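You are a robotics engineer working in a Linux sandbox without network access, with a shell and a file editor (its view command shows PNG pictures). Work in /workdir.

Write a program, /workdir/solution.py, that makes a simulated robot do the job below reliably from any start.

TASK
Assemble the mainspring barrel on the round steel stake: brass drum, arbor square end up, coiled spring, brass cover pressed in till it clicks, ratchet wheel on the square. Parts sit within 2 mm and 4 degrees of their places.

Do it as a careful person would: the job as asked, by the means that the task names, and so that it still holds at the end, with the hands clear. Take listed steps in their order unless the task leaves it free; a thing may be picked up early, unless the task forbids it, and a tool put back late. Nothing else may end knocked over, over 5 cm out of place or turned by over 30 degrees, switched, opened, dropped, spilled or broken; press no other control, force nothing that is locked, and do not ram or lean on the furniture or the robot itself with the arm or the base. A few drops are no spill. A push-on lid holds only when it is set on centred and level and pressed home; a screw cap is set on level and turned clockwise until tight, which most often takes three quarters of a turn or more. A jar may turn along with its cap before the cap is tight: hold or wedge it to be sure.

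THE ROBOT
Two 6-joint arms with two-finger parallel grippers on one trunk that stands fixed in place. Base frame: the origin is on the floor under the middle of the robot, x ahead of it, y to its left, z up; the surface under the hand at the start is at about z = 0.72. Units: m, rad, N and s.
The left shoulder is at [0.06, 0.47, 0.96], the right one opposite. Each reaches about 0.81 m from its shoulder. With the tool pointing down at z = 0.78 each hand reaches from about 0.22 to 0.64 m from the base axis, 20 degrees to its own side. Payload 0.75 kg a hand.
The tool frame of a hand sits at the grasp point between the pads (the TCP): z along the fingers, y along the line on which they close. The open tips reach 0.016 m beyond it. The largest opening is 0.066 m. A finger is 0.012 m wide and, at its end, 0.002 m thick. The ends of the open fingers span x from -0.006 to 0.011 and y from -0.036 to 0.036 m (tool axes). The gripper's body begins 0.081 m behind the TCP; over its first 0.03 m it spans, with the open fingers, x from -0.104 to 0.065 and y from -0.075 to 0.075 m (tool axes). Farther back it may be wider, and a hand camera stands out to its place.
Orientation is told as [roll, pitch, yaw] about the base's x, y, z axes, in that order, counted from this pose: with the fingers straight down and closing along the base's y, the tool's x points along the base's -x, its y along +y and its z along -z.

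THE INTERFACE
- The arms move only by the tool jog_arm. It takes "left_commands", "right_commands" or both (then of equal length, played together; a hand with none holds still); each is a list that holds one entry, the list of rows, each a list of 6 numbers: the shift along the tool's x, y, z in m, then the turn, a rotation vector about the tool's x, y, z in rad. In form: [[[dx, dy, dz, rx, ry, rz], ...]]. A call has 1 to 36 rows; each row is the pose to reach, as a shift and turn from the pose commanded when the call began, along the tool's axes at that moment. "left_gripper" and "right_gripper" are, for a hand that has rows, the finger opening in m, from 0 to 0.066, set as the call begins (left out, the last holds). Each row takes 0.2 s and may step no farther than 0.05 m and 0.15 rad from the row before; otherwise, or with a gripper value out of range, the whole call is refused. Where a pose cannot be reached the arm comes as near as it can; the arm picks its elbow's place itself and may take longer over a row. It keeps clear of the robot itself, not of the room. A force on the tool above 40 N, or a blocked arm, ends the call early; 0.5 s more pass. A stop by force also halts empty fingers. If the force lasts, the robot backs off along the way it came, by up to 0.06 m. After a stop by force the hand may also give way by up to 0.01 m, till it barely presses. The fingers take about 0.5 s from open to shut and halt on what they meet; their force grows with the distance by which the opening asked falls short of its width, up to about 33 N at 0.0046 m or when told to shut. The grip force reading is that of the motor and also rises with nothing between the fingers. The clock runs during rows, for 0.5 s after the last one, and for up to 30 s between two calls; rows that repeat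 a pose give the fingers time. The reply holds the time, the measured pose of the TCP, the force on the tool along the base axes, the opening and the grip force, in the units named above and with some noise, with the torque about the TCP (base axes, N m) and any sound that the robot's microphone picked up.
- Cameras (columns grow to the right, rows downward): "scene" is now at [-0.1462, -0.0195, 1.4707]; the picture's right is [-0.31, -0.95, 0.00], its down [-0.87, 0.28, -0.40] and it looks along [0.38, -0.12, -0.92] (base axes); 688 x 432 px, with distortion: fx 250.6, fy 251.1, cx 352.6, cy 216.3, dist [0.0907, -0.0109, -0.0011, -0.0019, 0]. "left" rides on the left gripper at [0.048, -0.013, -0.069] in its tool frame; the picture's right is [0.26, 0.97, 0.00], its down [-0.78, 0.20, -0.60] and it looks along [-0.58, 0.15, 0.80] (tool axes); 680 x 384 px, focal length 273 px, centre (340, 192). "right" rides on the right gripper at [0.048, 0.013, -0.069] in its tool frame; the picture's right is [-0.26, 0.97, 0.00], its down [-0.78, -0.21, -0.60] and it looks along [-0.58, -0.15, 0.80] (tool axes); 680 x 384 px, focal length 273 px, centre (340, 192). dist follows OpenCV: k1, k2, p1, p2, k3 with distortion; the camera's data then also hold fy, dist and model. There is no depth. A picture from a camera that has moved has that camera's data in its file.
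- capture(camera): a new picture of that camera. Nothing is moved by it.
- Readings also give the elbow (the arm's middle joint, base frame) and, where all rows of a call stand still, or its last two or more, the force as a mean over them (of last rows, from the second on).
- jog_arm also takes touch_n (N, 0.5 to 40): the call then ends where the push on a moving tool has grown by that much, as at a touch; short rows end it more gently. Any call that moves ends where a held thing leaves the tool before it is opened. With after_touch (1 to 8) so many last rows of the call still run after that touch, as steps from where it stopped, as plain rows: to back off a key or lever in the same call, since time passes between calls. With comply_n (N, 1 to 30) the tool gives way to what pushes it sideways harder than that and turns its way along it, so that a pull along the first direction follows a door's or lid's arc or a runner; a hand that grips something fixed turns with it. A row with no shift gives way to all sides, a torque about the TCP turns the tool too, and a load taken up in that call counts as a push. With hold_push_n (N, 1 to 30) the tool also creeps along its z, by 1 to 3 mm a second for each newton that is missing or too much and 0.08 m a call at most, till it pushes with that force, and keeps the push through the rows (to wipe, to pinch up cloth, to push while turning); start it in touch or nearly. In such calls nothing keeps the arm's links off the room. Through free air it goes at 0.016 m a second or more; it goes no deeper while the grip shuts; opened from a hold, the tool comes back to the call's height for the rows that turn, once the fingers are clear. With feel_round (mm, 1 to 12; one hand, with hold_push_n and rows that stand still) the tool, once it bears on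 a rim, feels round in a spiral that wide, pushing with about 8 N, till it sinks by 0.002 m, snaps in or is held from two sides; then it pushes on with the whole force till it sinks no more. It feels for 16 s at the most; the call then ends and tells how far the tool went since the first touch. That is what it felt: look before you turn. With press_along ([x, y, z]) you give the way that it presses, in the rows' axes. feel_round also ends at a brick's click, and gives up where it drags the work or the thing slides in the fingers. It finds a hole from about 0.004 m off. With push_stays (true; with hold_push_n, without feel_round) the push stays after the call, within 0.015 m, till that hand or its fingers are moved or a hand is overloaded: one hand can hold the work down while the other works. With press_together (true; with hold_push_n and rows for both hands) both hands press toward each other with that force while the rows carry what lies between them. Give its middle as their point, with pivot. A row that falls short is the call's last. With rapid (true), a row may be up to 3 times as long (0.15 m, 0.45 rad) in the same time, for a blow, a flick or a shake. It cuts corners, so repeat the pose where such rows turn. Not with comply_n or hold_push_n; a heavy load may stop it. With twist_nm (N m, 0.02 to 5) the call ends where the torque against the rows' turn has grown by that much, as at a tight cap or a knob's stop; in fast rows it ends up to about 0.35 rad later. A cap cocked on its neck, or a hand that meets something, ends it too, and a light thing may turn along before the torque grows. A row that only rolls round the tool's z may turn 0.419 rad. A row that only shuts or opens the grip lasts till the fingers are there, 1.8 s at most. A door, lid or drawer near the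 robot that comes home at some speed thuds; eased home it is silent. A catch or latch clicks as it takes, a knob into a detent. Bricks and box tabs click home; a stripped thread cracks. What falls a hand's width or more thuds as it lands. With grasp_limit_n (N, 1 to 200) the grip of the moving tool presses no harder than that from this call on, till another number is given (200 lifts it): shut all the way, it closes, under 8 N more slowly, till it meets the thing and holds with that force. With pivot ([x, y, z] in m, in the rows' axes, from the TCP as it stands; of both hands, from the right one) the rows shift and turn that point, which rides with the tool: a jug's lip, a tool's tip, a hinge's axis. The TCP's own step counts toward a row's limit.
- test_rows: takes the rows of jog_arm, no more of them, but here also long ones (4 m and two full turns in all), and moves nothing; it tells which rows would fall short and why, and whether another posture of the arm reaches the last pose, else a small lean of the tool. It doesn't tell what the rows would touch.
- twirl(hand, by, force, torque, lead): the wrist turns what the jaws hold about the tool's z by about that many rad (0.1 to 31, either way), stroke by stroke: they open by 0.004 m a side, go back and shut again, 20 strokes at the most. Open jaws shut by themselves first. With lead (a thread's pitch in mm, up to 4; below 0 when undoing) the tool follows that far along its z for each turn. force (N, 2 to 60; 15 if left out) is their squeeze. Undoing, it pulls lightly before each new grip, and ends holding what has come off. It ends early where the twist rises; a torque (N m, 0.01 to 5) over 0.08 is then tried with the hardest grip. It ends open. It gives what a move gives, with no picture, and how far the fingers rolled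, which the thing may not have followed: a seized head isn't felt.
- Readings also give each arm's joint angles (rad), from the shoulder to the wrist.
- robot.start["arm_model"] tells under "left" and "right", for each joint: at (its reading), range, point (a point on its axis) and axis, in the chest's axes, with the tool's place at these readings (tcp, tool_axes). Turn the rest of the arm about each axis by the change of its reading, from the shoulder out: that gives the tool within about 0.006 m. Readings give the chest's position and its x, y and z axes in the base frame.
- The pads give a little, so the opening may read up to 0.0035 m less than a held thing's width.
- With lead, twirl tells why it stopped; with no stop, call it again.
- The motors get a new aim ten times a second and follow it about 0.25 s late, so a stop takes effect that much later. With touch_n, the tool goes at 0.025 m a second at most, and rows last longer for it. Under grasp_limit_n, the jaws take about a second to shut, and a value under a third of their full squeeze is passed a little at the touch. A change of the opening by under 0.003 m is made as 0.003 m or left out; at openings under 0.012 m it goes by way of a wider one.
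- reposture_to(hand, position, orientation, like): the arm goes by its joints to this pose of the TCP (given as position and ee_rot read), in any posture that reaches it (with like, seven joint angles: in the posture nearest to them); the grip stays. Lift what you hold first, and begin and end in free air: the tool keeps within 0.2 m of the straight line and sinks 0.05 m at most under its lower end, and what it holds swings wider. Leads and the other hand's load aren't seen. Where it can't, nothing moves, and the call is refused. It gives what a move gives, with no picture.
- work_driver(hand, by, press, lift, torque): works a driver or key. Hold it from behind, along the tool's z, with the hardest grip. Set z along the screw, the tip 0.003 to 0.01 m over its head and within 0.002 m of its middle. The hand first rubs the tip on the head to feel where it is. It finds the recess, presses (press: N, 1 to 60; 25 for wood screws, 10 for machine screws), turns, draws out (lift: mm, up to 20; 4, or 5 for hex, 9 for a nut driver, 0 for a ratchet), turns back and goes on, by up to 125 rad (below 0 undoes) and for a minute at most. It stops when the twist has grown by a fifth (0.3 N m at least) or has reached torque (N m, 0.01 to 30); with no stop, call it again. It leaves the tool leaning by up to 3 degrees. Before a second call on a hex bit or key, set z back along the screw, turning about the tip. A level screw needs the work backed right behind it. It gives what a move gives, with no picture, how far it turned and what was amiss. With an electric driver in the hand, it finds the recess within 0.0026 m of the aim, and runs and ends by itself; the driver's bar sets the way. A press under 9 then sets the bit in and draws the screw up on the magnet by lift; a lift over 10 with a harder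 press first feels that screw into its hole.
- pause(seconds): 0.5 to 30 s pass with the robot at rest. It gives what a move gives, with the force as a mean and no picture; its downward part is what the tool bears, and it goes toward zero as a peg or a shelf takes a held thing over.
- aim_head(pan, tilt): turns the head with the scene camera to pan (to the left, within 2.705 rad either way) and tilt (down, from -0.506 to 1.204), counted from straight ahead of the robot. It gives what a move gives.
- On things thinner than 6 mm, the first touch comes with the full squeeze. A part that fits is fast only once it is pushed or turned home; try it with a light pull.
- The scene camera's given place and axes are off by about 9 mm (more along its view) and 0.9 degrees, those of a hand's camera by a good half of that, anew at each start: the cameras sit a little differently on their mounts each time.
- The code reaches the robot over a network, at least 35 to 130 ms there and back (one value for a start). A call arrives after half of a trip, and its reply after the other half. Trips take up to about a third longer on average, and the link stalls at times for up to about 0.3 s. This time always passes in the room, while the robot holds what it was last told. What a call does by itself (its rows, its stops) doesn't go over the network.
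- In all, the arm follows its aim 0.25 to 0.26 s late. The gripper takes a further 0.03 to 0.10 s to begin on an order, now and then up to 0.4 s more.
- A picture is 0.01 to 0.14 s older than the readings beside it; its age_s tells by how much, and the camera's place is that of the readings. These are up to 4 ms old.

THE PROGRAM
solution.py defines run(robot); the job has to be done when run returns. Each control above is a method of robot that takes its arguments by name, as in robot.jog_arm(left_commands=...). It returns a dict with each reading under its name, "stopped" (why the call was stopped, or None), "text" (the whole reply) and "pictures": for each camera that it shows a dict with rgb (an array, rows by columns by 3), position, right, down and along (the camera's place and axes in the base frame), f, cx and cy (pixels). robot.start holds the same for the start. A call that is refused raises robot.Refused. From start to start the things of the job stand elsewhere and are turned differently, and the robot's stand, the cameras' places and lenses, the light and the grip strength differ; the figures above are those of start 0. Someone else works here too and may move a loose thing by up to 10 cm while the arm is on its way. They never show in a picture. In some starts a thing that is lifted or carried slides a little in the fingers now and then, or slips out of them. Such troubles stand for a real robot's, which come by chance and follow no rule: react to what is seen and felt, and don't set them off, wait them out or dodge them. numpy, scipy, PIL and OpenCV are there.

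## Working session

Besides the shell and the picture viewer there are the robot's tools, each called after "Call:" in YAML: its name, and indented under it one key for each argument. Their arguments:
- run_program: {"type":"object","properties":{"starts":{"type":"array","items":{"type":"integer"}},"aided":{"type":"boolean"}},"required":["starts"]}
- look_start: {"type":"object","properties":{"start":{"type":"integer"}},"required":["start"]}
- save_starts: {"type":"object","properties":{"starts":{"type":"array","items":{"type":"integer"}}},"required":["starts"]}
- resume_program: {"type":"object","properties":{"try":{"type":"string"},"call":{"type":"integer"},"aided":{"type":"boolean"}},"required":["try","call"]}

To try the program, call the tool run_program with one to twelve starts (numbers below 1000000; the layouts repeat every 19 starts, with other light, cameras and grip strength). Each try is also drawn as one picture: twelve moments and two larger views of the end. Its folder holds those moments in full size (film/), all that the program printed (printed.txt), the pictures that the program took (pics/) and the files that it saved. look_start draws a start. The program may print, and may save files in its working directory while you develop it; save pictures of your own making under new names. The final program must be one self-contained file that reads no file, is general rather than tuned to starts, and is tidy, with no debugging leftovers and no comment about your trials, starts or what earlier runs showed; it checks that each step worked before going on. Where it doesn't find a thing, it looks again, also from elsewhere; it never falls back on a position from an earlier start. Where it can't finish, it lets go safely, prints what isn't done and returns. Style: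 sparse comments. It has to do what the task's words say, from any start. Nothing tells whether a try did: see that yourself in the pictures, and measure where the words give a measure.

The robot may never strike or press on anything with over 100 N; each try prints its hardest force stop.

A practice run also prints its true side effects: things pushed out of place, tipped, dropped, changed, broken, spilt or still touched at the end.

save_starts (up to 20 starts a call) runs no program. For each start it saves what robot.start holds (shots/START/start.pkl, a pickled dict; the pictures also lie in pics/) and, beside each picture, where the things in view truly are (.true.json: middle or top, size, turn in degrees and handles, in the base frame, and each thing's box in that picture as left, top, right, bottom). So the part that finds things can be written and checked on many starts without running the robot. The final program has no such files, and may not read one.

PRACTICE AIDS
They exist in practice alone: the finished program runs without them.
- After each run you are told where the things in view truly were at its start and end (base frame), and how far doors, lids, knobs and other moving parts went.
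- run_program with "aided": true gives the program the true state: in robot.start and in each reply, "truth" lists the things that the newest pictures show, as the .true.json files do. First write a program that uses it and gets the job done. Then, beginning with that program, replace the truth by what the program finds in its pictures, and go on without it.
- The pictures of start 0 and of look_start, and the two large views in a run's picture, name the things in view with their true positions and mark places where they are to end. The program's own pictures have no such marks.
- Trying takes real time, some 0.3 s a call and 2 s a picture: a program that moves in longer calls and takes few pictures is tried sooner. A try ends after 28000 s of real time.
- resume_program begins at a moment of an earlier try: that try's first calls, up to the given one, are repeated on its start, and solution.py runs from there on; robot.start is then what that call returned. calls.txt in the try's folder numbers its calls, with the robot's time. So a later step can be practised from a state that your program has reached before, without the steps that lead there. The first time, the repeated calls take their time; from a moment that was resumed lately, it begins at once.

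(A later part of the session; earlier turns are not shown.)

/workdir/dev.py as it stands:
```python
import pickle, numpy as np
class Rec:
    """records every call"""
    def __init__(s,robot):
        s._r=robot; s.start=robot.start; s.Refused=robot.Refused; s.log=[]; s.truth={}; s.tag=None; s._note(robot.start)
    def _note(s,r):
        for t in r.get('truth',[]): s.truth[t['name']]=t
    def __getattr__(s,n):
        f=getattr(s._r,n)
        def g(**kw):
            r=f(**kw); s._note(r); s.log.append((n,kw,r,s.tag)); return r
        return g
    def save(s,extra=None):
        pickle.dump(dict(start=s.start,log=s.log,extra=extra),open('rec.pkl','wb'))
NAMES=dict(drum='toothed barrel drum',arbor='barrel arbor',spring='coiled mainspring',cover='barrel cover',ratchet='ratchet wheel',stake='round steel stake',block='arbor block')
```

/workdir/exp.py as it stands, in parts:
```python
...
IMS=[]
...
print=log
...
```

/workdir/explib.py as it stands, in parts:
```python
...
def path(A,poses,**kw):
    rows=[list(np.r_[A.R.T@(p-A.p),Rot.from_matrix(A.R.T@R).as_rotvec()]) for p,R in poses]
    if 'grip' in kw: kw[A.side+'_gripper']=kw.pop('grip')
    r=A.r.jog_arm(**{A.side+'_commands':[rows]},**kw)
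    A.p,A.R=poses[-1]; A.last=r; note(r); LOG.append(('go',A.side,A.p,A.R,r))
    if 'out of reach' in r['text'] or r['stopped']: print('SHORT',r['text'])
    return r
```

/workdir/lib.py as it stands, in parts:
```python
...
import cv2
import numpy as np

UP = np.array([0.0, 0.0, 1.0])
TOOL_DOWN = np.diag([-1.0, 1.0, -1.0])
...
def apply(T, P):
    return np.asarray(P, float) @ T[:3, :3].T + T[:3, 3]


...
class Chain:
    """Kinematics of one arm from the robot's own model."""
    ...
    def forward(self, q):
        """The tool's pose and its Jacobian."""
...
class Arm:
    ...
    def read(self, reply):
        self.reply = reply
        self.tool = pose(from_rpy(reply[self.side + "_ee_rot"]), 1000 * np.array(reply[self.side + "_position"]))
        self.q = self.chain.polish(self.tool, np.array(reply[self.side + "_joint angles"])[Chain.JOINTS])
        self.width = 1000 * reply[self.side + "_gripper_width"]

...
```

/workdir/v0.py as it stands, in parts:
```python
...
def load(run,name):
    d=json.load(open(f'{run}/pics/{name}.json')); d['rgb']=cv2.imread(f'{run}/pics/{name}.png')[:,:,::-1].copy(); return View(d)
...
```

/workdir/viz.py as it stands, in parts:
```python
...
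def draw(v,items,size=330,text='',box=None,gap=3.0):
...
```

```bash
cd /workdir; ls runs/011_start7 runs/011_start7/pics | head -70; cat runs/011_start7/log.txt | cut -c1-220; echo; cat runs/011_start16/log.txt | cut -c1-220
```

```text
runs/011_start7:
calls.txt
film
film.png
fits.png
log.txt
pics
printed.txt
rec.pkl
solution.py

runs/011_start7/pics:
000_left.json
000_left.png
000_right.json
000_right.png
000_scene.json
000_scene.png
003_left.json
003_left.png
006_left.json
006_left.png
010_right.json
010_right.png
012_right.json
012_right.png
015_left.json
015_left.png
017_left.json
017_left.png
019_left.json
019_left.png
022_left.json
022_left.png
028_left.json
028_left.png
032_left.json
032_left.png
036_left.json
036_left.png
045_left.json
045_left.png
047_left.json
047_left.png
051_left.json
051_left.png
055_left.json
055_left.png
058_left.json
058_left.png
060_left.json
060_left.png
062_left.json
062_left.png
065_left.json
065_left.png
072_left.json
072_left.png
076_left.json
076_left.png
080_left.json
080_left.png
090_left.json
090_left.png
093_left.json
093_left.png
096_left.json
096_left.png
100_left.json
100_left.png
cal 0.77 [-0.52  4.97 -8.79]
cal 0.93 [ -7.47   0.14 -10.85]
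plan 0 (np.float64(0.0), array([0.67, 0.84, 1.29, 0.28, 1.37, 0.56]))
plan 0.0 (np.float64(0.1308996938995747), array([0.51, 0.63, 1.87, 0.31, 1.04, 0.43]))
===== drum
 see drum 0.63 d [ 1.78 -8.78  1.82] sag [ 1.59 -1.48  0.76] pos [320.78 252.22 721.82]
 see drum 0.56 d [ 0.09  1.06 -0.14] sag [ 1.59 -1.34  0.76] pos [320.87 253.29 721.69]
ERR [-0.12 -0.29  1.91]
 see drum 0.64 d [ 0.24  0.43 -0.05] sag [ 1.75 -1.4   0.84] pos [321.11 253.72 721.64]
trim True 1 [-0.57 -0.27  0.16]
width 52.4 25.6 []
 see held 0.62 d [ 0.06 -0.39 -0.18] sag [ 1.75 -1.4   0.84] pos [322.98 255.07 809.52]
held [ 0.08 -0.09 12.92] [-24.87   0.22  51.62] 52.4
 see held 0.57 d [-0.01  0.01  0.  ] sag [ 1.75 -1.4   0.84] pos [384.91  74.67 761.56]
held [ 0.04 -0.05 12.92] [-25.08   0.19  51.52] 52.4
 see stack 0.67 d [-3.45 -5.76  5.71] sag [ 3.23 -2.25  1.57] pos [366.55 144.24 725.71]
 see held 0.58 d [ 0.01  0.34 -3.93] sag [ 3.23 -2.25  1.57] pos [364.57 145.24 754.81]
held [ 0.04 -0.09 16.86] [-25.19  -0.96  51.45] 52.4
 see stack 0.55 d [ 4.05 -0.82 -0.58] sag [ 3.41 -2.21  1.66] pos [370.59 143.41 725.13]
trim True 6 [-0.15  0.19 31.98]
down [ 0.03  0.45 26.27] lag [ 0.85  3.67  4.07 -3.69 -6.26  2.37] [-1.3, 0.0, 1.3] []
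end [ 0.37 -0.5  26.11] lag [-2.35  7.17 12.36 -3.07 -0.78  3.25] [-7.3, 6.5, 1.8] []
 see done 0.59 d [ 0.35 -2.65  0.1 ] sag [ 1.47 -2.15  0.69] pos [370.94 140.77 725.23]
{'name': 'toothed barrel drum', 'centre': [0.385, 0.08, 0.767], 'size': [0.06, 0.06, 0.023], 'yaw': -148.0, 'tilt': 2, 'foot_top_z': [0.754, 0.78]}
plan 0.0 (np.float64(0.39269908169872414), array([0.14, 0.45, 2.32, 0.36, 0.82, 0.21]))
===== arbor
 see arbor 0.58 d [ 4.54 -7.25  2.1 ] sag [ 3.08 -0.39  1.52] pos [260.54 377.75 732.1 ]
 see arbor 0.61 d [ 0.88  0.93 -0.61] sag [ 2.48 -0.62  1.22] pos [261.42 378.68 731.49]
ERR [ 3.92 -1.28  3.77]
 see arbor 0.62 d [ 0.63  0.41 -1.04] sag [ 2.07 -0.48  1.03] pos [262.05 379.09 730.45]
trim True 2 [ 0.22 -0.02  0.59]
width 12.4 25.5 []
 see held 0.53 d [-0.37  0.18 -0.94] sag [ 2.07 -0.48  1.03] pos [264.45 379.41 824.46]
held [ 0.06  0.02 24.63] [-24.    -0.39  52.02] 12.4
 see held 0.5 d [-0.   -0.05  0.03] sag [ 2.07 -0.48  1.03] pos [385.11 107.27 786.9 ]
held [ 0.06  0.05 24.6 ] [-24.06  -0.27  52.  ] 12.4
 see stack 0.5 d [-2.52  1.42 -1.55] sag [ 2.21 -2.7   1.04] pos [368.41 142.19 723.67]
  seat drum 0.47 [ 0.06 -0.09 25.83] [-0.1 -0. ] -59.45
 see held 0.49 d [ 0.73  0.03 -0.21] sag [ 2.21 -2.7   1.04] pos [368.17 141.32 756.36]
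held [ 0.2   0.07 24.81] [-25.49  -0.    51.31] 12.4
 see stack 0.58 d [1.96 0.28 0.86] sag [ 1.84 -2.35  0.87] pos [370.38 142.47 724.53]
trim True 7 [ 0.37  0.18 31.44]
down [ 0.33 -0.1  27.31] lag [ 0.22  4.38 13.21  0.1  -1.11 -4.19] [-8.4, 5.2, 2.9] []
end [ 0.82 -0.24 19.39] lag [-1.65  7.    7.55 -1.63  9.09 -1.55] [-4.1, 5.3, 2.4] []
 see done 0.52 d [ 1.27 -0.24  0.2 ] sag [ 2.37 -3.21  1.13] pos [371.65 142.23 724.73]
{'name': 'barrel arbor', 'centre': [0.385, 0.112, 0.81], 'size': [0.014, 0.014, 0.057], 'yaw': -110.0, 'tilt': 4, 'foot_top_z': [0.781, 0.839]}
plan 0.0 (np.float64(1.0471975511965976), array([1.06, 1.06, 0.96, 0.54, 0.88, 1.79]))
===== spring
 see spring 0.72 d [ 4.27 -6.29 11.54] sag [-4.49 -0.46 -2.32] pos [ 294.27 -121.29  731.54]
 see spring 0.63 d [-3.91  2.05 -1.27] sag [-4.83  0.12 -2.52] pos [ 290.36 -119.24  730.27]
ERR [ 4.43 -5.72 11.12]
 see spring 0.61 d [ 0.16 -0.11  0.08] sag [-4.25  0.07 -2.22] pos [ 290.53 -119.35  730.35]
trim False 6 [-1.39  2.41 -4.98]
width 41.5 25.7 []
 see held 0.47 d [-0.79 -0.41 -2.04] sag [-4.25  0.07 -2.22] pos [ 287.58 -114.09  805.64]
held [-2.83  0.15 15.8 ] [-27.74  -2.97  50.04] 40.9
 see held 0.54 d [0.64 1.71 5.64] sag [-4.25  0.07 -2.22] pos [386.11  89.05 813.08]
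held [ 0.36  1.51 10.25] [-19.52   2.16  53.83] 40.6
 see stack 0.48 d [-2.52  2.26 -0.59] sag [ 2.95 -3.56  1.78] pos [369.12 144.48 724.15]
  seat drum 0.5 [ 0.15  0.09 25.89] [-0.11 -0.02] -59.45
  seat arbor 0.45 [ 0.34  0.47 17.8 ] [-0.89 -1.19] -16.59
 see held 0.58 d [-0.46 -0.72  2.27] sag [ 2.95 -3.56  1.78] pos [368.53 144.19 779.13]
held [-0.53  1.1   7.96] [-20.68   1.87  53.4 ] 40.6
 see stack 0.51 d [ 1.19 -1.24  0.38] sag [ 2.83 -2.76  1.73] pos [370.31 143.24 724.53]
trim False 8 [-1.13  0.4  51.25]
down [ 1.82 -0.86 45.65] lag [ 1.6   8.4   9.1  -5.21 -1.43  3.25] [-8.5, 5.8, 1.2] []
end [ 1.4  -1.22 43.95] lag [ -3.01   3.11 -12.25  -2.3    9.06  -2.18] [5.4, -2.4, 11.2] []
 see done 0.54 d [ 0.56  0.18 -0.4 ] sag [ 3.13 -3.03  1.84] pos [370.88 143.42 724.13]
{'name': 'coiled mainspring', 'centre': [0.388, 0.092, 0.819], 'size': [0.042, 0.042, 0.015], 'yaw': -159.0, 'tilt': 8, 'foot_top_z': [0.807, 0.83]}
plan 0.0 (np.float64(3.272492347489368), array([ 1.31,  0.73,  1.67, -0.7 ,  0.86, -1.23]))
===== cover
 see cover 0.67 d [-12.85   4.36  -2.98] sag [-1.67 -0.91 -0.48] pos [266.15  68.36 717.02]
 see cover 0.68 d [0.77 1.05 0.1 ] sag [-2.18 -0.79 -0.72] pos [266.92  69.41 717.12]
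ERR [ 7.8   0.58 64.81]
 see cover 0.65 d [0.4  0.42 0.1 ] sag [-2.52 -0.55 -0.88] pos [267.32  69.83 717.23]

cal 0.78 [-3.71 -3.14 -2.79]
cal 0.92 [-6.28 -1.89  1.98]
plan 0 (np.float64(0.39269908169872414), array([0.64, 1.  , 0.99, 0.39, 1.41, 0.92]))
plan 0.0 (np.float64(0.1308996938995747), array([0.48, 0.98, 1.11, 0.25, 1.44, 0.53]))
===== drum
 see drum 0.68 d [ 1.58 -2.89 -1.17] sag [2.13 0.15 1.03] pos [448.58 204.11 718.83]
 see drum 0.65 d [0.39 0.84 0.06] sag [2.42 0.28 1.18] pos [448.97 204.95 718.89]
ERR [-0.06 -0.1   2.21]
 see drum 0.67 d [-0.21  0.39 -0.04] sag [2.43 0.23 1.18] pos [448.76 205.34 718.85]
trim False 6 [-1.35  0.55  0.42]
width 53.0 32.6 []
 see held 0.6 d [0.52 0.81 0.21] sag [2.43 0.23 1.18] pos [445.24 208.55 796.6 ]
held [-0.01 -1.3  13.39] [-25.21   0.15  51.45] 53.0
```

View /workdir/start0/pics/000_scene.png

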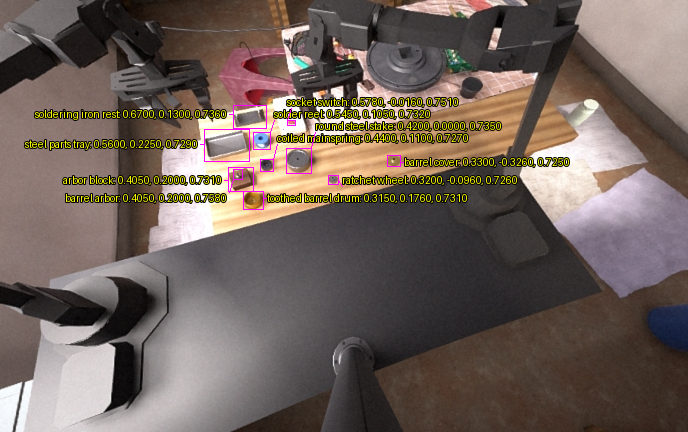

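```bash
cd /workdir; cat viz.py data.py mont.py zoom.py models.py; python3 - <<'E'
import json
t=json.load(open('shots/0/pics/000_scene.true.json')) if True else None
print(json.dumps(t)[:3500])
E
```

```text
import cv2,numpy as np,json
from lib import *
def loadpic(run,name):
    d=json.load(open(f'{run}/pics/{name}.json')); d['rgb']=cv2.imread(f'{run}/pics/{name}.png')[:,:,::-1].copy(); return d
def campose(p): return pose(proper(np.c_[p['right'],p['down'],p['along']]),1000*np.array(p['position']))
def draw(v,items,size=330,text='',box=None,gap=3.0):
    uv=[v.project(apply(T,v.outline(s,T,gap)[0])) for s,T in items]
    if box is None:
        a=np.vstack([v.project(apply(T,s.corners())) for s,T in items]); c=(a.min(0)+a.max(0))/2; h=np.ptp(a,axis=0).max()/2+6
    else: c=np.array(box[:2],float); h=box[2]
    sc=size/2/h
    m=cv2.warpAffine(np.ascontiguousarray(v.rgb[:,:,::-1]).astype(np.uint8),np.array([[sc,0,size/2-sc*c[0]],[0,sc,size/2-sc*c[1]]]),(size,size),flags=cv2.INTER_CUBIC)
    for U,col in zip(uv,[(0,255,0),(255,0,255),(255,255,0),(0,0,255)]*3):
        for p in ((U-c)*sc+size/2): cv2.circle(m,(int(p[0]*16),int(p[1]*16)),11,col,-1,cv2.LINE_AA,4)
    cv2.putText(m,text,(3,13),0,0.42,(0,0,0),3); cv2.putText(m,text,(3,13),0,0.42,(255,255,255),1)
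    return m
def sheet(ims,cols,out='/workdir/tmp/m.png'):
    ims=list(ims)
    while len(ims)%cols: ims.append(np.zeros_like(ims[0]))
    cv2.imwrite(out,np.vstack([np.hstack(ims[i:i+cols]) for i in range(0,len(ims),cols)]))
import pickle,glob,numpy as np
from dev import NAMES
def shots(pat='runs/008_*'):
    for d in sorted(glob.glob(pat),key=lambda s:(s.split('_')[0],int(s.split('start')[1].split('_')[0]))):
        R=pickle.load(open(d+'/rec.pkl','rb')); tr={t['name']:t for t in R['start'].get('truth',[])}
        for n,kw,r,tag in R['log']:
            for t in r.get('truth',[]): tr[t['name']]=t
            if n=='capture': yield d.split('start')[1],tag,kw['camera'],r['pictures'][kw['camera']],{k:tr[v] for k,v in NAMES.items() if v in tr}
import sys, cv2, numpy as np
# mont.py out cols scale [crop x0,y0,x1,y1] files...
out,cols,sc=sys.argv[1],int(sys.argv[2]),float(sys.argv[3]); fs=sys.argv[4:]
crop=None
if ',' in fs[0]: crop=list(map(int,fs[0].split(','))); fs=fs[1:]
ims=[]
for f in fs:
    m=cv2.imread(f)
    if crop: m=m[crop[1]:crop[3],crop[0]:crop[2]]
    m=cv2.resize(m,None,fx=sc,fy=sc,interpolation=cv2.INTER_CUBIC if sc>1 else cv2.INTER_AREA)
    cv2.putText(m,f.split('/')[-1][:-4],(3,14),0,0.5,(0,255,0),1)
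    ims.append(m)
h=max(m.shape[0] for m in ims); w=max(m.shape[1] for m in ims)
ims=[cv2.copyMakeBorder(m,0,h-m.shape[0],0,w-m.shape[1],0) for m in ims]
while len(ims)%cols: ims.append(np.zeros_like(ims[0]))
cv2.imwrite(out,np.vstack([np.hstack(ims[i:i+cols]) for i in range(0,len(ims),cols)]))
import cv2, numpy as np
def zoom(f,x0,y0,x1,y1,sc,gam=1.0,step=10):
    m=cv2.imread(f) if isinstance(f,str) else f
    m=(255*(m/255.)**gam).astype(np.uint8)
    m=cv2.resize(m[y0:y1,x0:x1],None,fx=sc,fy=sc,interpolation=cv2.INTER_CUBIC)
    for x in range(-(-x0//step)*step,x1,step):
        X=int((x-x0+0.5)*sc); cv2.line(m,(X,0),(X,6),(0,255,0)); 
        if x%(2*step)==0: cv2.putText(m,str(x),(X-12,18),0,0.4,(0,255,0))
    for y in range(-(-y0//step)*step,y1,step):
        Y=int((y-y0+0.5)*sc); cv2.line(m,(0,Y),(6,Y),(0,255,0)); cv2.putText(m,str(y),(8,Y+4),0,0.4,(0,255,0))
    return m
from viz import *
def box_edges(half, z0, z1): return loop(square(half, z0)) + loop(square(half, z1)) + list(zip(square(half, z0), square(half, z1)))
def stake(d,a=None): return turned([(d['h'],5),(0,5),(0,0),(40,0),(40,d['H']-d['c']),(40-d['c'],d['H']),(d['r']+d['c2'],d['H']),(d['r'],d['H']-d['c3']),(d['r'],d['zf']),(d['h'],d['zf'])],[3,4,5,6,7,8,9],[3])
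def drum(d,a=None): return turned([(d['h'],0),(29,0),(29,d['zf']),(d['R'],d['zf']),(d['R'],d['H']-d['c']),(d['R']-d['c'],d['H']),(d['r1']+d['c1'],d['H']),(d['r1'],d['H']-d['c1']),(d['r1'],d['zl']),(d['r2'],d['zl']),(d['r2'],d['zb']),(d['h']+d['ch'],d['zb']),(d['h'],d['zb']-d['ch'])],[0,3,4,5,6,7,8,9,10,11,12],[3])
def cover(d,a=None): return turned([(d['h'],0),(23.5,0),(23.5,d['t']),(d['R']+d['f'],d['t']),(d['R'],d['t']+d['f']),(d['R'],d['H']-d['c']),(d['R']-d['c'],d['H']),(d['h'],d['H'])],[1,2,3,4,5,6,7],[4])
def spring(d,a=None): return turned([(d['h'],0),(d['R'],0),(d['R'],d['H']),(d['h'],d['H'])],[0,1,2,3],[1])
def ratchet(d,a=None):
    s=turned([(0,0),(d['r'],0),(d['r'],d['t']),(d['R'],d['t']),(d['R'],d['H']),(0,d['H'])],[3,4],[3])
    a=np.arange(24)*np.pi/12+d['ph']; P=np.stack([np.c_[d['r']*np.cos(a+d['dp']),d['r']*np.sin(a+d['dp']),0*a+d['t']],np.c_[16.5*np.cos(a),16.5*np.sin(a),0*a+d['t']]][::d['o']],1).reshape(-1,3)
    return s+Shape(lines=loop(P)+loop(square(d['s'],d['H'])))
def ratchet0(d,a=None): return turned([(3.2,0),(15.5,0),(15.5,3),(7,3),(7,11),(3.2,11)],[2,3,4,5],[3])
def arbor(d,a=None):
    s=turned([(0,0),(4,0),(4,d['z0']),(7,d['z0']),(7,d['z1']),(d['r1'],d['z2']),(d['r2'],d['z2']),(d['r2'],d['z3']),(0,d['z3'])],[3,4,5,6,7],[3,6])
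    return s+Shape(lines=box_edges(d['s'],d['z3'],d['H']),boxes=[(d['s'],d['z3'],d['H'])])
def block(d,a=None): return Shape(lines=box_edges(30,0,22),boxes=[(30,0,22)])
def both(d,a=None): return block(d)+arbor(d).raised(10)
D=dict(stake=dict(H=30,h=4.45,c=1,r=30.55,c2=1,c3=1,zf=26),
 drum=dict(H=23,h=4.16,zf=5,R=26.5,c=.5,r1=23.5,c1=.5,zl=20,r2=21.9,zb=3.6,ch=.8),
 cover=dict(h=4.2,t=2.66,R=8.05,f=1,c=.5,H=10.75),spring=dict(h=9.1,R=20,H=15),
 ratchet=dict(r=14.5,t=3,R=7,H=11,s=3,ph=0.,dp=0.,o=1),arbor=dict(z0=12,z1=27,r1=5.5,z2=28.5,r2=4,z3=40,s=2.75,H=57))
def mount(s,side): return inv(pose(from_rpy(s[side+'_ee_rot']),1000*np.array(s[side+'_position'])))@campose(s['pictures'][side])
def fmask(v,F,w):
    m=np.zeros_like(v.free)
    for s in (-1,1): m|=v.hull(apply(F,np.vstack([finger_corners(w,s,b) for b in (0,62)])))
    return m
def drum(d,a=None): return turned([(d['h'],0),(29,0),(29,d['zf']),(d['R'],d['zf']),(d['R'],d['H']),(d['r1'],d['H']),(d['r1'],d['zl']),(d['r2'],d['zl']),(d['r2'],d['zb']),(d['h']+d['ch'],d['zb']),(d['h'],d['zb']-d['ch'])],[0,3,4,5,6,7,8,9,10],[3])
def cover(d,a=None): return turned([(d['h'],0),(23.5,0),(23.5,d['t']),(d['R']+d['f'],d['t']),(d['R'],d['t']+d['f']),(d['R'],d['H']),(d['h'],d['H'])],[1,2,3,4,5,6],[4])
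D['drum']=dict(H=23.3,h=4.2,zf=5.2,R=26,r1=23.6,zl=20.3,r2=21.7,zb=4.3,ch=.7)
D['cover']=dict(h=4.1,t=2.5,R=7.9,f=1.1,H=10.5)
D['stake']=dict(H=29.5,h=4.4,c=1,r=30.45,c2=1.1,c3=1,zf=25.6)
D['ratchet']=dict(r=14,t=3,R=7,H=11,s=2.85,ph=0.22,dp=-0.22,o=1)
D['arbor']=dict(z0=12,z1=26.5,r1=5.5,z2=28.5,r2=4,z3=39.3,s=2.63,H=56.9)
{"time_s": 0.0, "things": [{"name": "toothed barrel drum", "centre": [0.315, 0.176, 0.731], "size": [0.06, 0.06, 0.023], "yaw": 76.0, "tilt": 0, "foot_top_z": [0.72, 0.743], "box": [243, 191, 263, 209]}, {"name": "barrel arbor", "centre": [0.405, 0.2, 0.758], "size": [0.014, 0.014, 0.057], "yaw": -85.0, "tilt": 0, "foot_top_z": [0.73, 0.787], "box": [233, 169, 242, 179]}, {"name": "coiled mainspring", "centre": [0.44, 0.11, 0.727], "size": [0.042, 0.042, 0.015], "yaw": 66.0, "tilt": 0, "foot_top_z": [0.72, 0.735], "box": [260, 159, 273, 171]}, {"name": "ratchet wheel", "centre": [0.32, -0.096, 0.726], "size": [0.033, 0.033, 0.011], "yaw": 10.0, "tilt": 0, "foot_top_z": [0.72, 0.731], "box": [328, 175, 338, 184]}, {"name": "barrel cover", "centre": [0.33, -0.326, 0.725], "size": [0.047, 0.047, 0.011], "yaw": 128.0, "tilt": 0, "foot_top_z": [0.72, 0.731], "box": [387, 155, 400, 166]}, {"name": "arbor block", "centre": [0.405, 0.2, 0.731], "size": [0.06, 0.06, 0.022], "yaw": -85.0, "tilt": 0, "foot_top_z": [0.72, 0.742], "box": [228, 167, 253, 191]}, {"name": "round steel stake", "centre": [0.42, 0.0, 0.735], "size": [0.08, 0.08, 0.03], "yaw": -90.0, "tilt": 0, "foot_top_z": [0.72, 0.75], "box": [286, 148, 311, 173]}, {"name": "solder reel", "centre": [0.545, 0.105, 0.732], "size": [0.052, 0.052, 0.024], "yaw": 90.0, "tilt": 0, "foot_top_z": [0.72, 0.744], "box": [253, 132, 270, 149]}, {"name": "socket switch", "centre": [0.578, -0.016, 0.751], "moves":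 "turns", "axis": [-1.0, 0.0, 0.0], "pivot": [0.578, -0.015, 0.749], "now": -12.0, "shut_open": [-12.0, 12.0], "box": [287, 120, 295, 125]}, {"name": "steel parts tray", "centre": [0.56, 0.225, 0.729], "size": [0.13, 0.09, 0.018], "yaw": 92.0, "tilt": 0, "foot_top_z": [0.72, 0.738], "box": [204, 129, 249, 161]}, {"name": "soldering iron rest", "centre": [0.67, 0.13, 0.736], "size": [0.11, 0.06, 0.032], "yaw": 90.0, "tilt": 0, "foot_top_z": [0.72, 0.752], "box": [233, 105, 266, 128]}, {"name": "lighter button", "centre": [0.687, -0.162, 0.725], "moves": "slides", "axis": [0.99, 0.11, 0.0], "now": -0.0, "shut_open": [0.0, 0.004]}]}
```

```bash
cd /workdir; ls runs/011_start7/pics/*left.png | tail -22 | xargs -n1 basename | tr '\n' ' '; cat runs/011_start7/printed.txt | tail -20 | cut -c1-250; P=runs/011_start7/pics; L=$(ls $P/*left.png | tail -16); python3 mont.py tmp/m.png 4 1.0 170,60,510,330 $L
```

```text
072_left.png 076_left.png 080_left.png 090_left.png 093_left.png 096_left.png 100_left.png 103_left.png 105_left.png 107_left.png 109_left.png 121_left.png 125_left.png 129_left.png 141_left.png 143_left.png 146_left.png 150_left.png 152_left.png 156_left.png 159_left.png 162_left.png          ~~^^^^^^^
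  File "solution.py", line 34, in go
    log('=====',n); G=pick(robot,h,n,R)
                      ~~~~^^^^^^^^^^^^^
  File "solution.py", line 17, in pick
    c=len(robot.log); ok=h.trim(goal,.8,.9); log('trim',ok,len(robot.log)-c,h.frame[:3,3]-goal)
                         ~~~~~~^^^^^^^^^^^^
  File "/workdir/lib.py", line 582, in trim
    self.send([np.where(step == 0, self.aim, self.q + step + push - np.where(step > 0, *self.lag))] * 2)
    ~~~~~~~~~^^^^^^^^^^^^^^^^^^^^^^^^^^^^^^^^^^^^^^^^^^^^^^^^^^^^^^^^^^^^^^^^^^^^^^^^^^^^^^^^^^^^^^^^^^^
  File "/workdir/lib.py", line 512, in send
    reply = self.robot.jog_arm(**options)
  File "/workdir/dev.py", line 11, in g
    r=f(**kw); s._note(r); s.log.append((n,kw,r,s.tag)); return r
           ~~~~~~~~~~~~^^
Refused: row 1 steps farther than a row can; nothing moved
```

View /workdir/tmp/m.png

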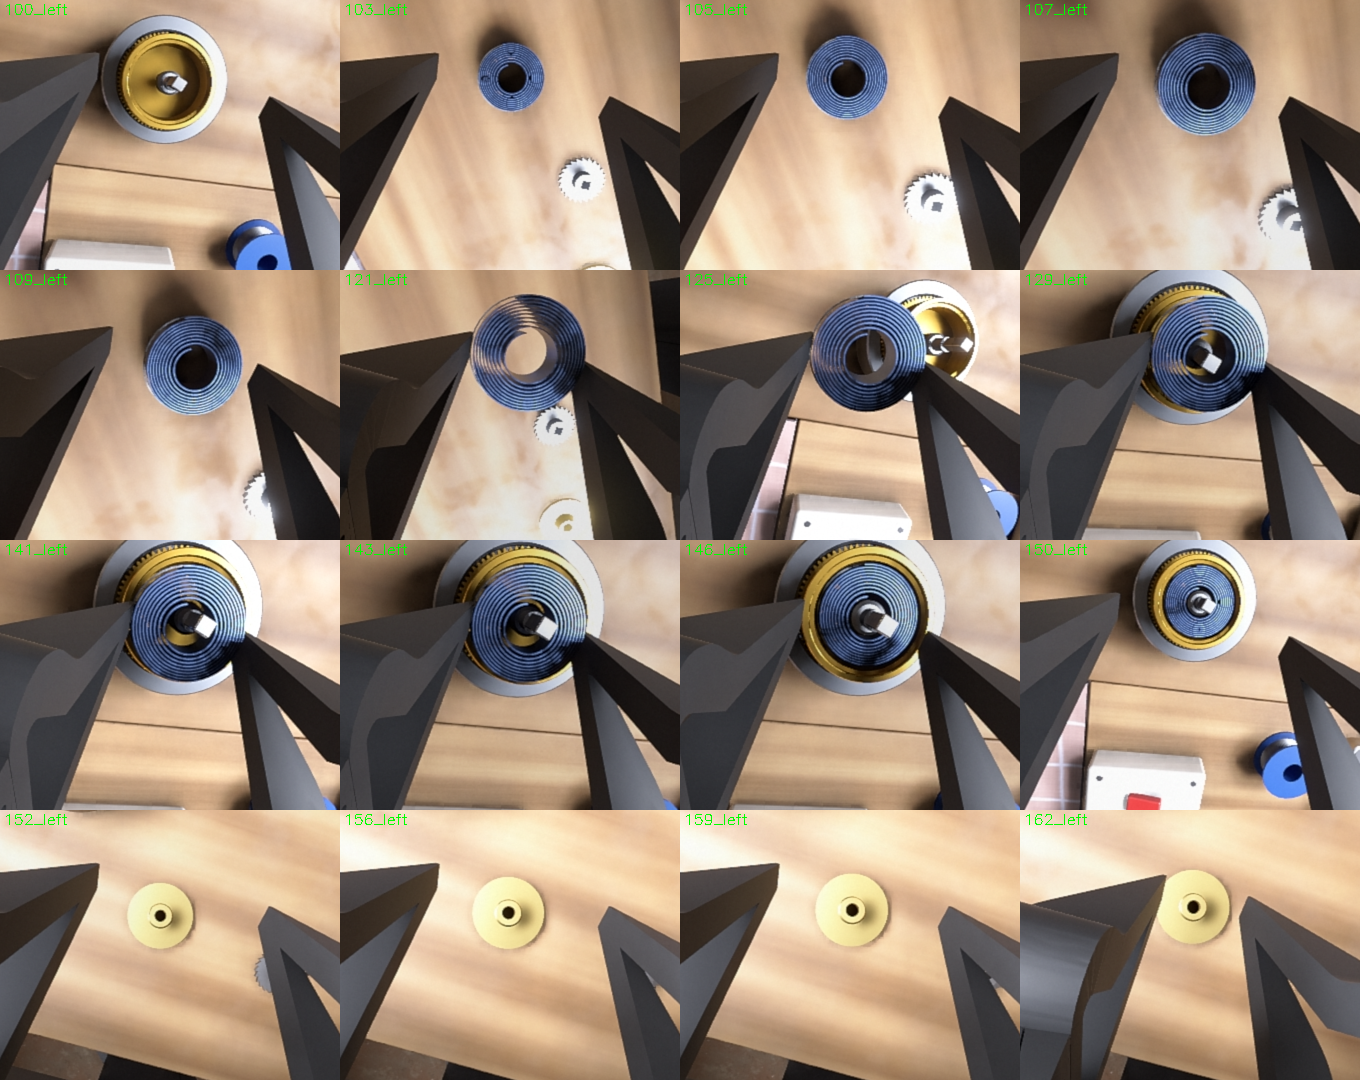

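```bash
cd /workdir; python3 - <<'E'
import pickle,glob,json,numpy as np
from lib import *
from dev import NAMES
np.set_printoptions(precision=1,suppress=True,linewidth=170)
for s in range(19):
    T={}
    for f in glob.glob(f'shots/{s}/pics/*.true.json'):
        for t in json.load(open(f))['things']: T[t['name']]=t
    o=f'{s:2d} '
    for k in ('stake','drum','block','spring','cover','ratchet'):
        t=T.get(NAMES[k])
        if t is None: o+=f'{k[:2]} ?                 |'; continue
        p=1000*np.array(t['centre'][:2]); o+=f'{k[:2]} {p[0]:3.0f},{p[1]:4.0f} L{np.linalg.norm(p-[60,470]):3.0f}'+(f' R{np.linalg.norm(p-[60,-470]):3.0f}' if k in('stake','cover','ratchet') else '')+'|'
    print(o)
E
python3 - <<'E'
import pickle,glob,numpy as np,sys
sys.path.insert(0,'/workdir')
from lib import *
np.set_printoptions(precision=1,suppress=True,linewidth=170)
for d in sorted(glob.glob('/workdir/runs/008_*')):
    R=pickle.load(open(d+'/rec.pkl','rb'))
    for side in ('left',):
        ch=Chain(R['start'],side); rows=[]
        for s,qb,aim,qa in R['extra']:
            if s!=side: continue
            T,J=ch.forward(qa); w=apply(T,ch.wrist_in_tool)-ch.shoulder
            rows.append((np.hypot(*w[:2]),1000*(qa-qb)[1],1000*(qa-aim)[1]))
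        rows=np.array(rows)
        dn=rows[rows[:,1]>15]; up=rows[rows[:,1]<-15]
        print(d[-7:],'down',' '.join(f'{r:.0f}:{l:.0f}' for r,_,l in dn[np.argsort(dn[:,0])][::max(1,len(dn)//7)]),'  up',' '.join(f'{r:.0f}:{l:.0f}' for r,_,l in up[np.argsort(up[:,0])][::max(1,len(up)//5)]))
E
```

```text
 0 st 420,   0 L592 R592|dr 315, 176 L389|bl 405, 200 L438|sp 440, 110 L523|co 330,-326 L841 R306|ra 320, -96 L623 R455|
 1 st 420,   0 L592 R592|dr 397, 131 L478|bl 456, 241 L457|sp 334,-146 L674|co 494, -94 L712 R574|ra 330, -43 L580 R505|
 2 st 570, 100 L630 R765|dr 417, 325 L385|bl 598, 337 L554|sp 432, -82 L666|co 526,-146 L772 R568|ra 451,  53 L572 R653|
 3 st 420, 100 L516 R674|dr 292, 165 L383|bl 341, 284 L337|sp 337, -20 L563|co 461,-194 L776 R487|ra 455, -70 L669 R562|
 4 st 470,   0 L624 R624|dr 484, 101 L562|bl 389, 210 L419|sp 522,-296 L895|co 375,  92 L492 R644|ra 435,-112 L692 R518|
 5 st 520, 100 L590 R732|dr 572, 211 L574|bl 474, 266 L462|sp 371, 166 L435|co 412, -50 L628 R548|ra 505, -18 L660 R634|
 6 st 520,   0 L658 R658|dr 532,-175 L799|bl 520, 190 L539|sp 437, 216 L455|co 429,-117 L693 R511|ra 413,-259 L810 R411|
 7 st 370, 150 L446 R693|dr 319, 261 L333|bl 256, 385 L214|sp 290,-115 L629|co 279,  64 L461 R577|ra 265, -30 L540 R485|
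 8 st 420,   0 L592 R592|dr 405,-102 L668|bl 332, 200 L383|sp 426, 142 L491|co 301,  16 L514 R542|ra 403,-264 L810 R400|
 9 st 420,  50 L553 R632|dr 388, 160 L451|bl 408, 286 L394|sp 307, 250 L331|co 399,-122 L682 R486|ra 463, 139 L522 R730|
10 st 520,   0 L658 R658|dr 499, 107 L570|bl 412, 192 L449|sp 480,-199 L790|co 573, -94 L762 R636|ra 452, -96 L688 R542|
11 st 470,   0 L624 R624|dr 412,-155 L717|bl 439, 205 L462|sp 533,-224 L840|co 333,  57 L495 R594|ra 427,  81 L535 R662|
12 st 470,  50 L587 R662|dr 354, 185 L409|bl 459, 233 L464|sp 340,-210 L735|co 523,-121 L751 R580|ra 377, -52 L611 R525|
13 st 420,  50 L553 R632|dr 315,  50 L491|bl 351, 237 L373|sp 427, 146 L490|co 467,-107 L706 R545|ra 362,-138 L679 R449|
14 st 520,  50 L623 R694|dr 422, 160 L477|bl 460, 276 L445|sp 525, 171 L553|co 421,-181 L744 R462|ra 480, -36 L658 R604|
15 st 470,  50 L587 R662|dr 366, 196 L411|bl 415, 303 L392|sp 403, -98 L664|co 497, 188 L520 R790|ra 390, 111 L488 R668|
16 st 420, 100 L516 R674|dr 447, 207 L468|bl 345, 265 L351|sp 283,  43 L482|co 329, 142 L424 R669|ra 384, -61 L622 R522|
17 st 470, 100 L552 R702|dr 423, 205 L449|bl 408, 296 L389|sp 412, -24 L607|co 303, 149 L403 R665|ra 543, -96 L744 R611|
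18 st 520, 100 L590 R732|dr 407, 121 L492|bl 401, 258 L402|sp 531, -96 L736|co 428, -92 L672 R528|ra 536, 194 L550 R817|
_start1 down 427:10 462:2 463:10 465:2 465:4 563:6 563:8 563:7   up 350:27 350:27 352:31 428:43 431:50 469:46 567:46
start10 down 408:3 408:5 462:7 532:-2 533:4 533:1 575:2 576:1 577:8   up 352:30 352:31 353:34 409:34 412:41 535:36 580:43
start11 down 420:2 420:-2 421:2 435:2 436:2 437:6 460:-1 484:3 486:6 486:6 548:4 548:5 550:11   up 351:28 352:30 352:33 424:36 440:41 488:41 552:49
start15 down 367:-3 399:5 400:8 415:3 491:3 494:11 510:8   up 350:26 353:36 374:38 417:40 496:45
start17 down 329:1 330:1 392:-4 394:-1 395:1 429:-0 429:-4 430:2 461:4 526:4 526:8 528:7   up 330:33 333:35 351:30 352:33 353:38 398:38 433:38 531:49
_start2 down 367:0 368:3 369:8 459:-3 519:5 521:8 521:11 547:-0 549:7 554:7 555:6 556:12   up 352:31 353:34 354:37 370:33 524:50 552:46 558:43
start22 down 309:-2 309:0 376:2 376:4 378:8 452:6 453:4 454:7 463:12   up 311:30 314:34 351:29 352:31 353:34 378:37 456:45
start24 down 413:3 423:-1 424:1 461:2 489:5 489:2 490:1 570:5 573:4 574:7 574:9   up 353:35 354:37 417:45 493:50 575:53
start28 down 315:0 335:6 437:2 441:3 513:8 513:6 545:0   up 316:32 336:33 352:31 354:39 518:51
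_start4 down 408:3 409:4 461:5 478:1 479:1 480:3 523:2 525:4 526:9 564:1 564:3 565:2   up 351:30 353:35 354:39 411:40 412:37 482:41 529:48 569:43
_start6 down 404:4 405:4 461:4 511:3 511:2 511:0 567:6 568:6 569:10   up 353:35 353:36 354:37 405:36 409:40 515:43 572:53
_start7 down 192:3 194:0 307:-14 309:3 310:3 433:3 433:1 450:5 452:6 452:7 459:-3   up 192:24 194:22 308:25 350:27 353:36 353:37 433:38 437:41 452:40
```

```bash
cd /workdir; cat > build.py <<'E'
import glob,sys,re
txt='\n\n\n'.join(open(f).read().strip('\n') for f in sorted(glob.glob('/workdir/src/*.py')))+'\n'
open('/workdir/lib.py','w').write(txt.replace('import numpy as np\n','import numpy as np\nimport devlog as D\n',1))
if 'final' in sys.argv:
    open('/workdir/solution.py','w').write(''.join(l for l in txt.splitlines(True) if '#dev' not in l))
E
cat > devlog.py <<'E'
import numpy as np, time
np.set_printoptions(precision=2,suppress=True,linewidth=200)
F=None; IMS=[]; ROBOT=None; MOVES=[]
def fmt(x):
    if isinstance(x,(float,np.floating)): return f'{x:.2f}'
    if isinstance(x,np.ndarray): return '['+' '.join(f'{v:.1f}' for v in x.ravel())+']'
    return str(x)
def log(*a):
    if F: F.write(f'{len(ROBOT.log):3d} '+' '.join(map(fmt,a))+'\n'); F.flush()
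def show(view,items,text):
    if F:
        from viz import draw
        try: IMS.append(draw(view,items,220,f'{len(ROBOT.log)} {text}'))
        except Exception as e: pass
def extra(r): return [l for l in r['text'].split('\n') if l and not l.startswith(('time_s','left_','right_','chest','head','left joints','right joints'))]
def truth(n):
    from dev import NAMES
    t=ROBOT.truth.get(NAMES[n]) if ROBOT else None
    return t and (np.array(t['centre'])*1000,t['tilt'],t['yaw'])
E
python3 - <<'E'
import pickle
R=pickle.load(open('/workdir/runs/011_start7/rec.pkl','rb'))
for i,(n,kw,r,t) in enumerate(R['log']):
    if n=='jog_arm' and 'reach' in r['text']: print(i,r['stopped'],r['text'][:900]); break
print(R['log'][5][2].keys())
E
grep -l test_rows runs/*/calls.txt; grep -h -A3 "test_rows\|would" runs/00[2-7]*/printed.txt | cut -c1-300 | head -20
```

```text
127 None time_s: 176.2
left_position: [0.2691, 0.0603, 0.8051]
left_ee_rot: [-0.059, 0.496, -3.044]
left_contact_force: [-0.1, 0.1, 5.9]
left_wrist_torque: [0.03, 0.5, 0.02]
left_gripper_width: 0.0657
left_finger_force: 0.1
left_joint angles: [1.307, 0.595, 0.0, 1.681, -0.63, 0.948, -1.325]
left_elbow: [0.117, 0.26, 1.175]
left hand out of reach, approached as far as the arm can: row 3 (row 3: the arm would meet the robot's body; short by 0.013 m and 0.0 rad)
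right_position: [0.4051, -0.5206, 1.0233]
right_ee_rot: [-0.002, 0.276, 0.0]
right_contact_force: [0.7, 0.2, 0.1]
right_wrist_torque: [-0.02, -0.02, 0.01]
right_gripper_width: 0.066
right_finger_force: 0.0
right_joint angles: [-0.126, 0.152, 0.0, 1.525, -0.037, 1.738, -0.127]
right_elbow: [0.1639, -0.483, 1.2471]
left joints allow a turn about the tool's z of: [0.873, -0.873]
chest position: [0.0001, 0.0, 0.96]
chest axes: [[1.0, 0.0, 0.0], 
dict_keys(['stopped', 'text', 'time_s', 'left_position', 'left_ee_rot', 'left_contact_force', 'left_wrist_torque', 'left_gripper_width', 'left_finger_force', 'left_joint angles', 'left_elbow', 'right_position', 'right_ee_rot', 'right_contact_force', 'right_wrist_torque', 'right_gripper_width', 'right_finger_force', 'right_joint angles', 'right_elbow', 'chest position', 'chest axes', 'head pan, tilt', 'truth', 'pictures'])
runs/007_start0/calls.txt
{'stopped': None, 'text': 'left hand would fall short: row 2 (row 2: joint 2 at its end (1 is at the shoulder); short by 0.332 m and 0.0 rad; no clear posture reaches the last pose from here)', 'left hand would fall short': 'row 2 (row 2: joint 2 at its end (1 is at the shoulder); short by 0.332 m a
{'stopped': None, 'text': 'every row is in reach', 'every row is in reach': '', 'truth': [{'name': 'toothed barrel drum', 'centre': [0.315, 0.176, 0.731], 'size': [0.06, 0.06, 0.023], 'yaw': 76.0, 'tilt': 0, 'foot_top_z': [0.72, 0.743]}, {'name': 'barrel arbor', 'centre': [0.405, 0.2, 0.758], 'size'
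go [0.42 0.   0.8 ] -> [0.4204, 0.002, 0.796] [0.002, -0.283, -0.918] [-0.7, -0.5, 2.1] 0.066 None 5.4
go [0.36 0.07 0.8 ] -> [0.3559, 0.0768, 0.7783] [-0.002, -0.255, -0.913] [5.1, -5.7, -3.5] 0.066 None 128.8
```

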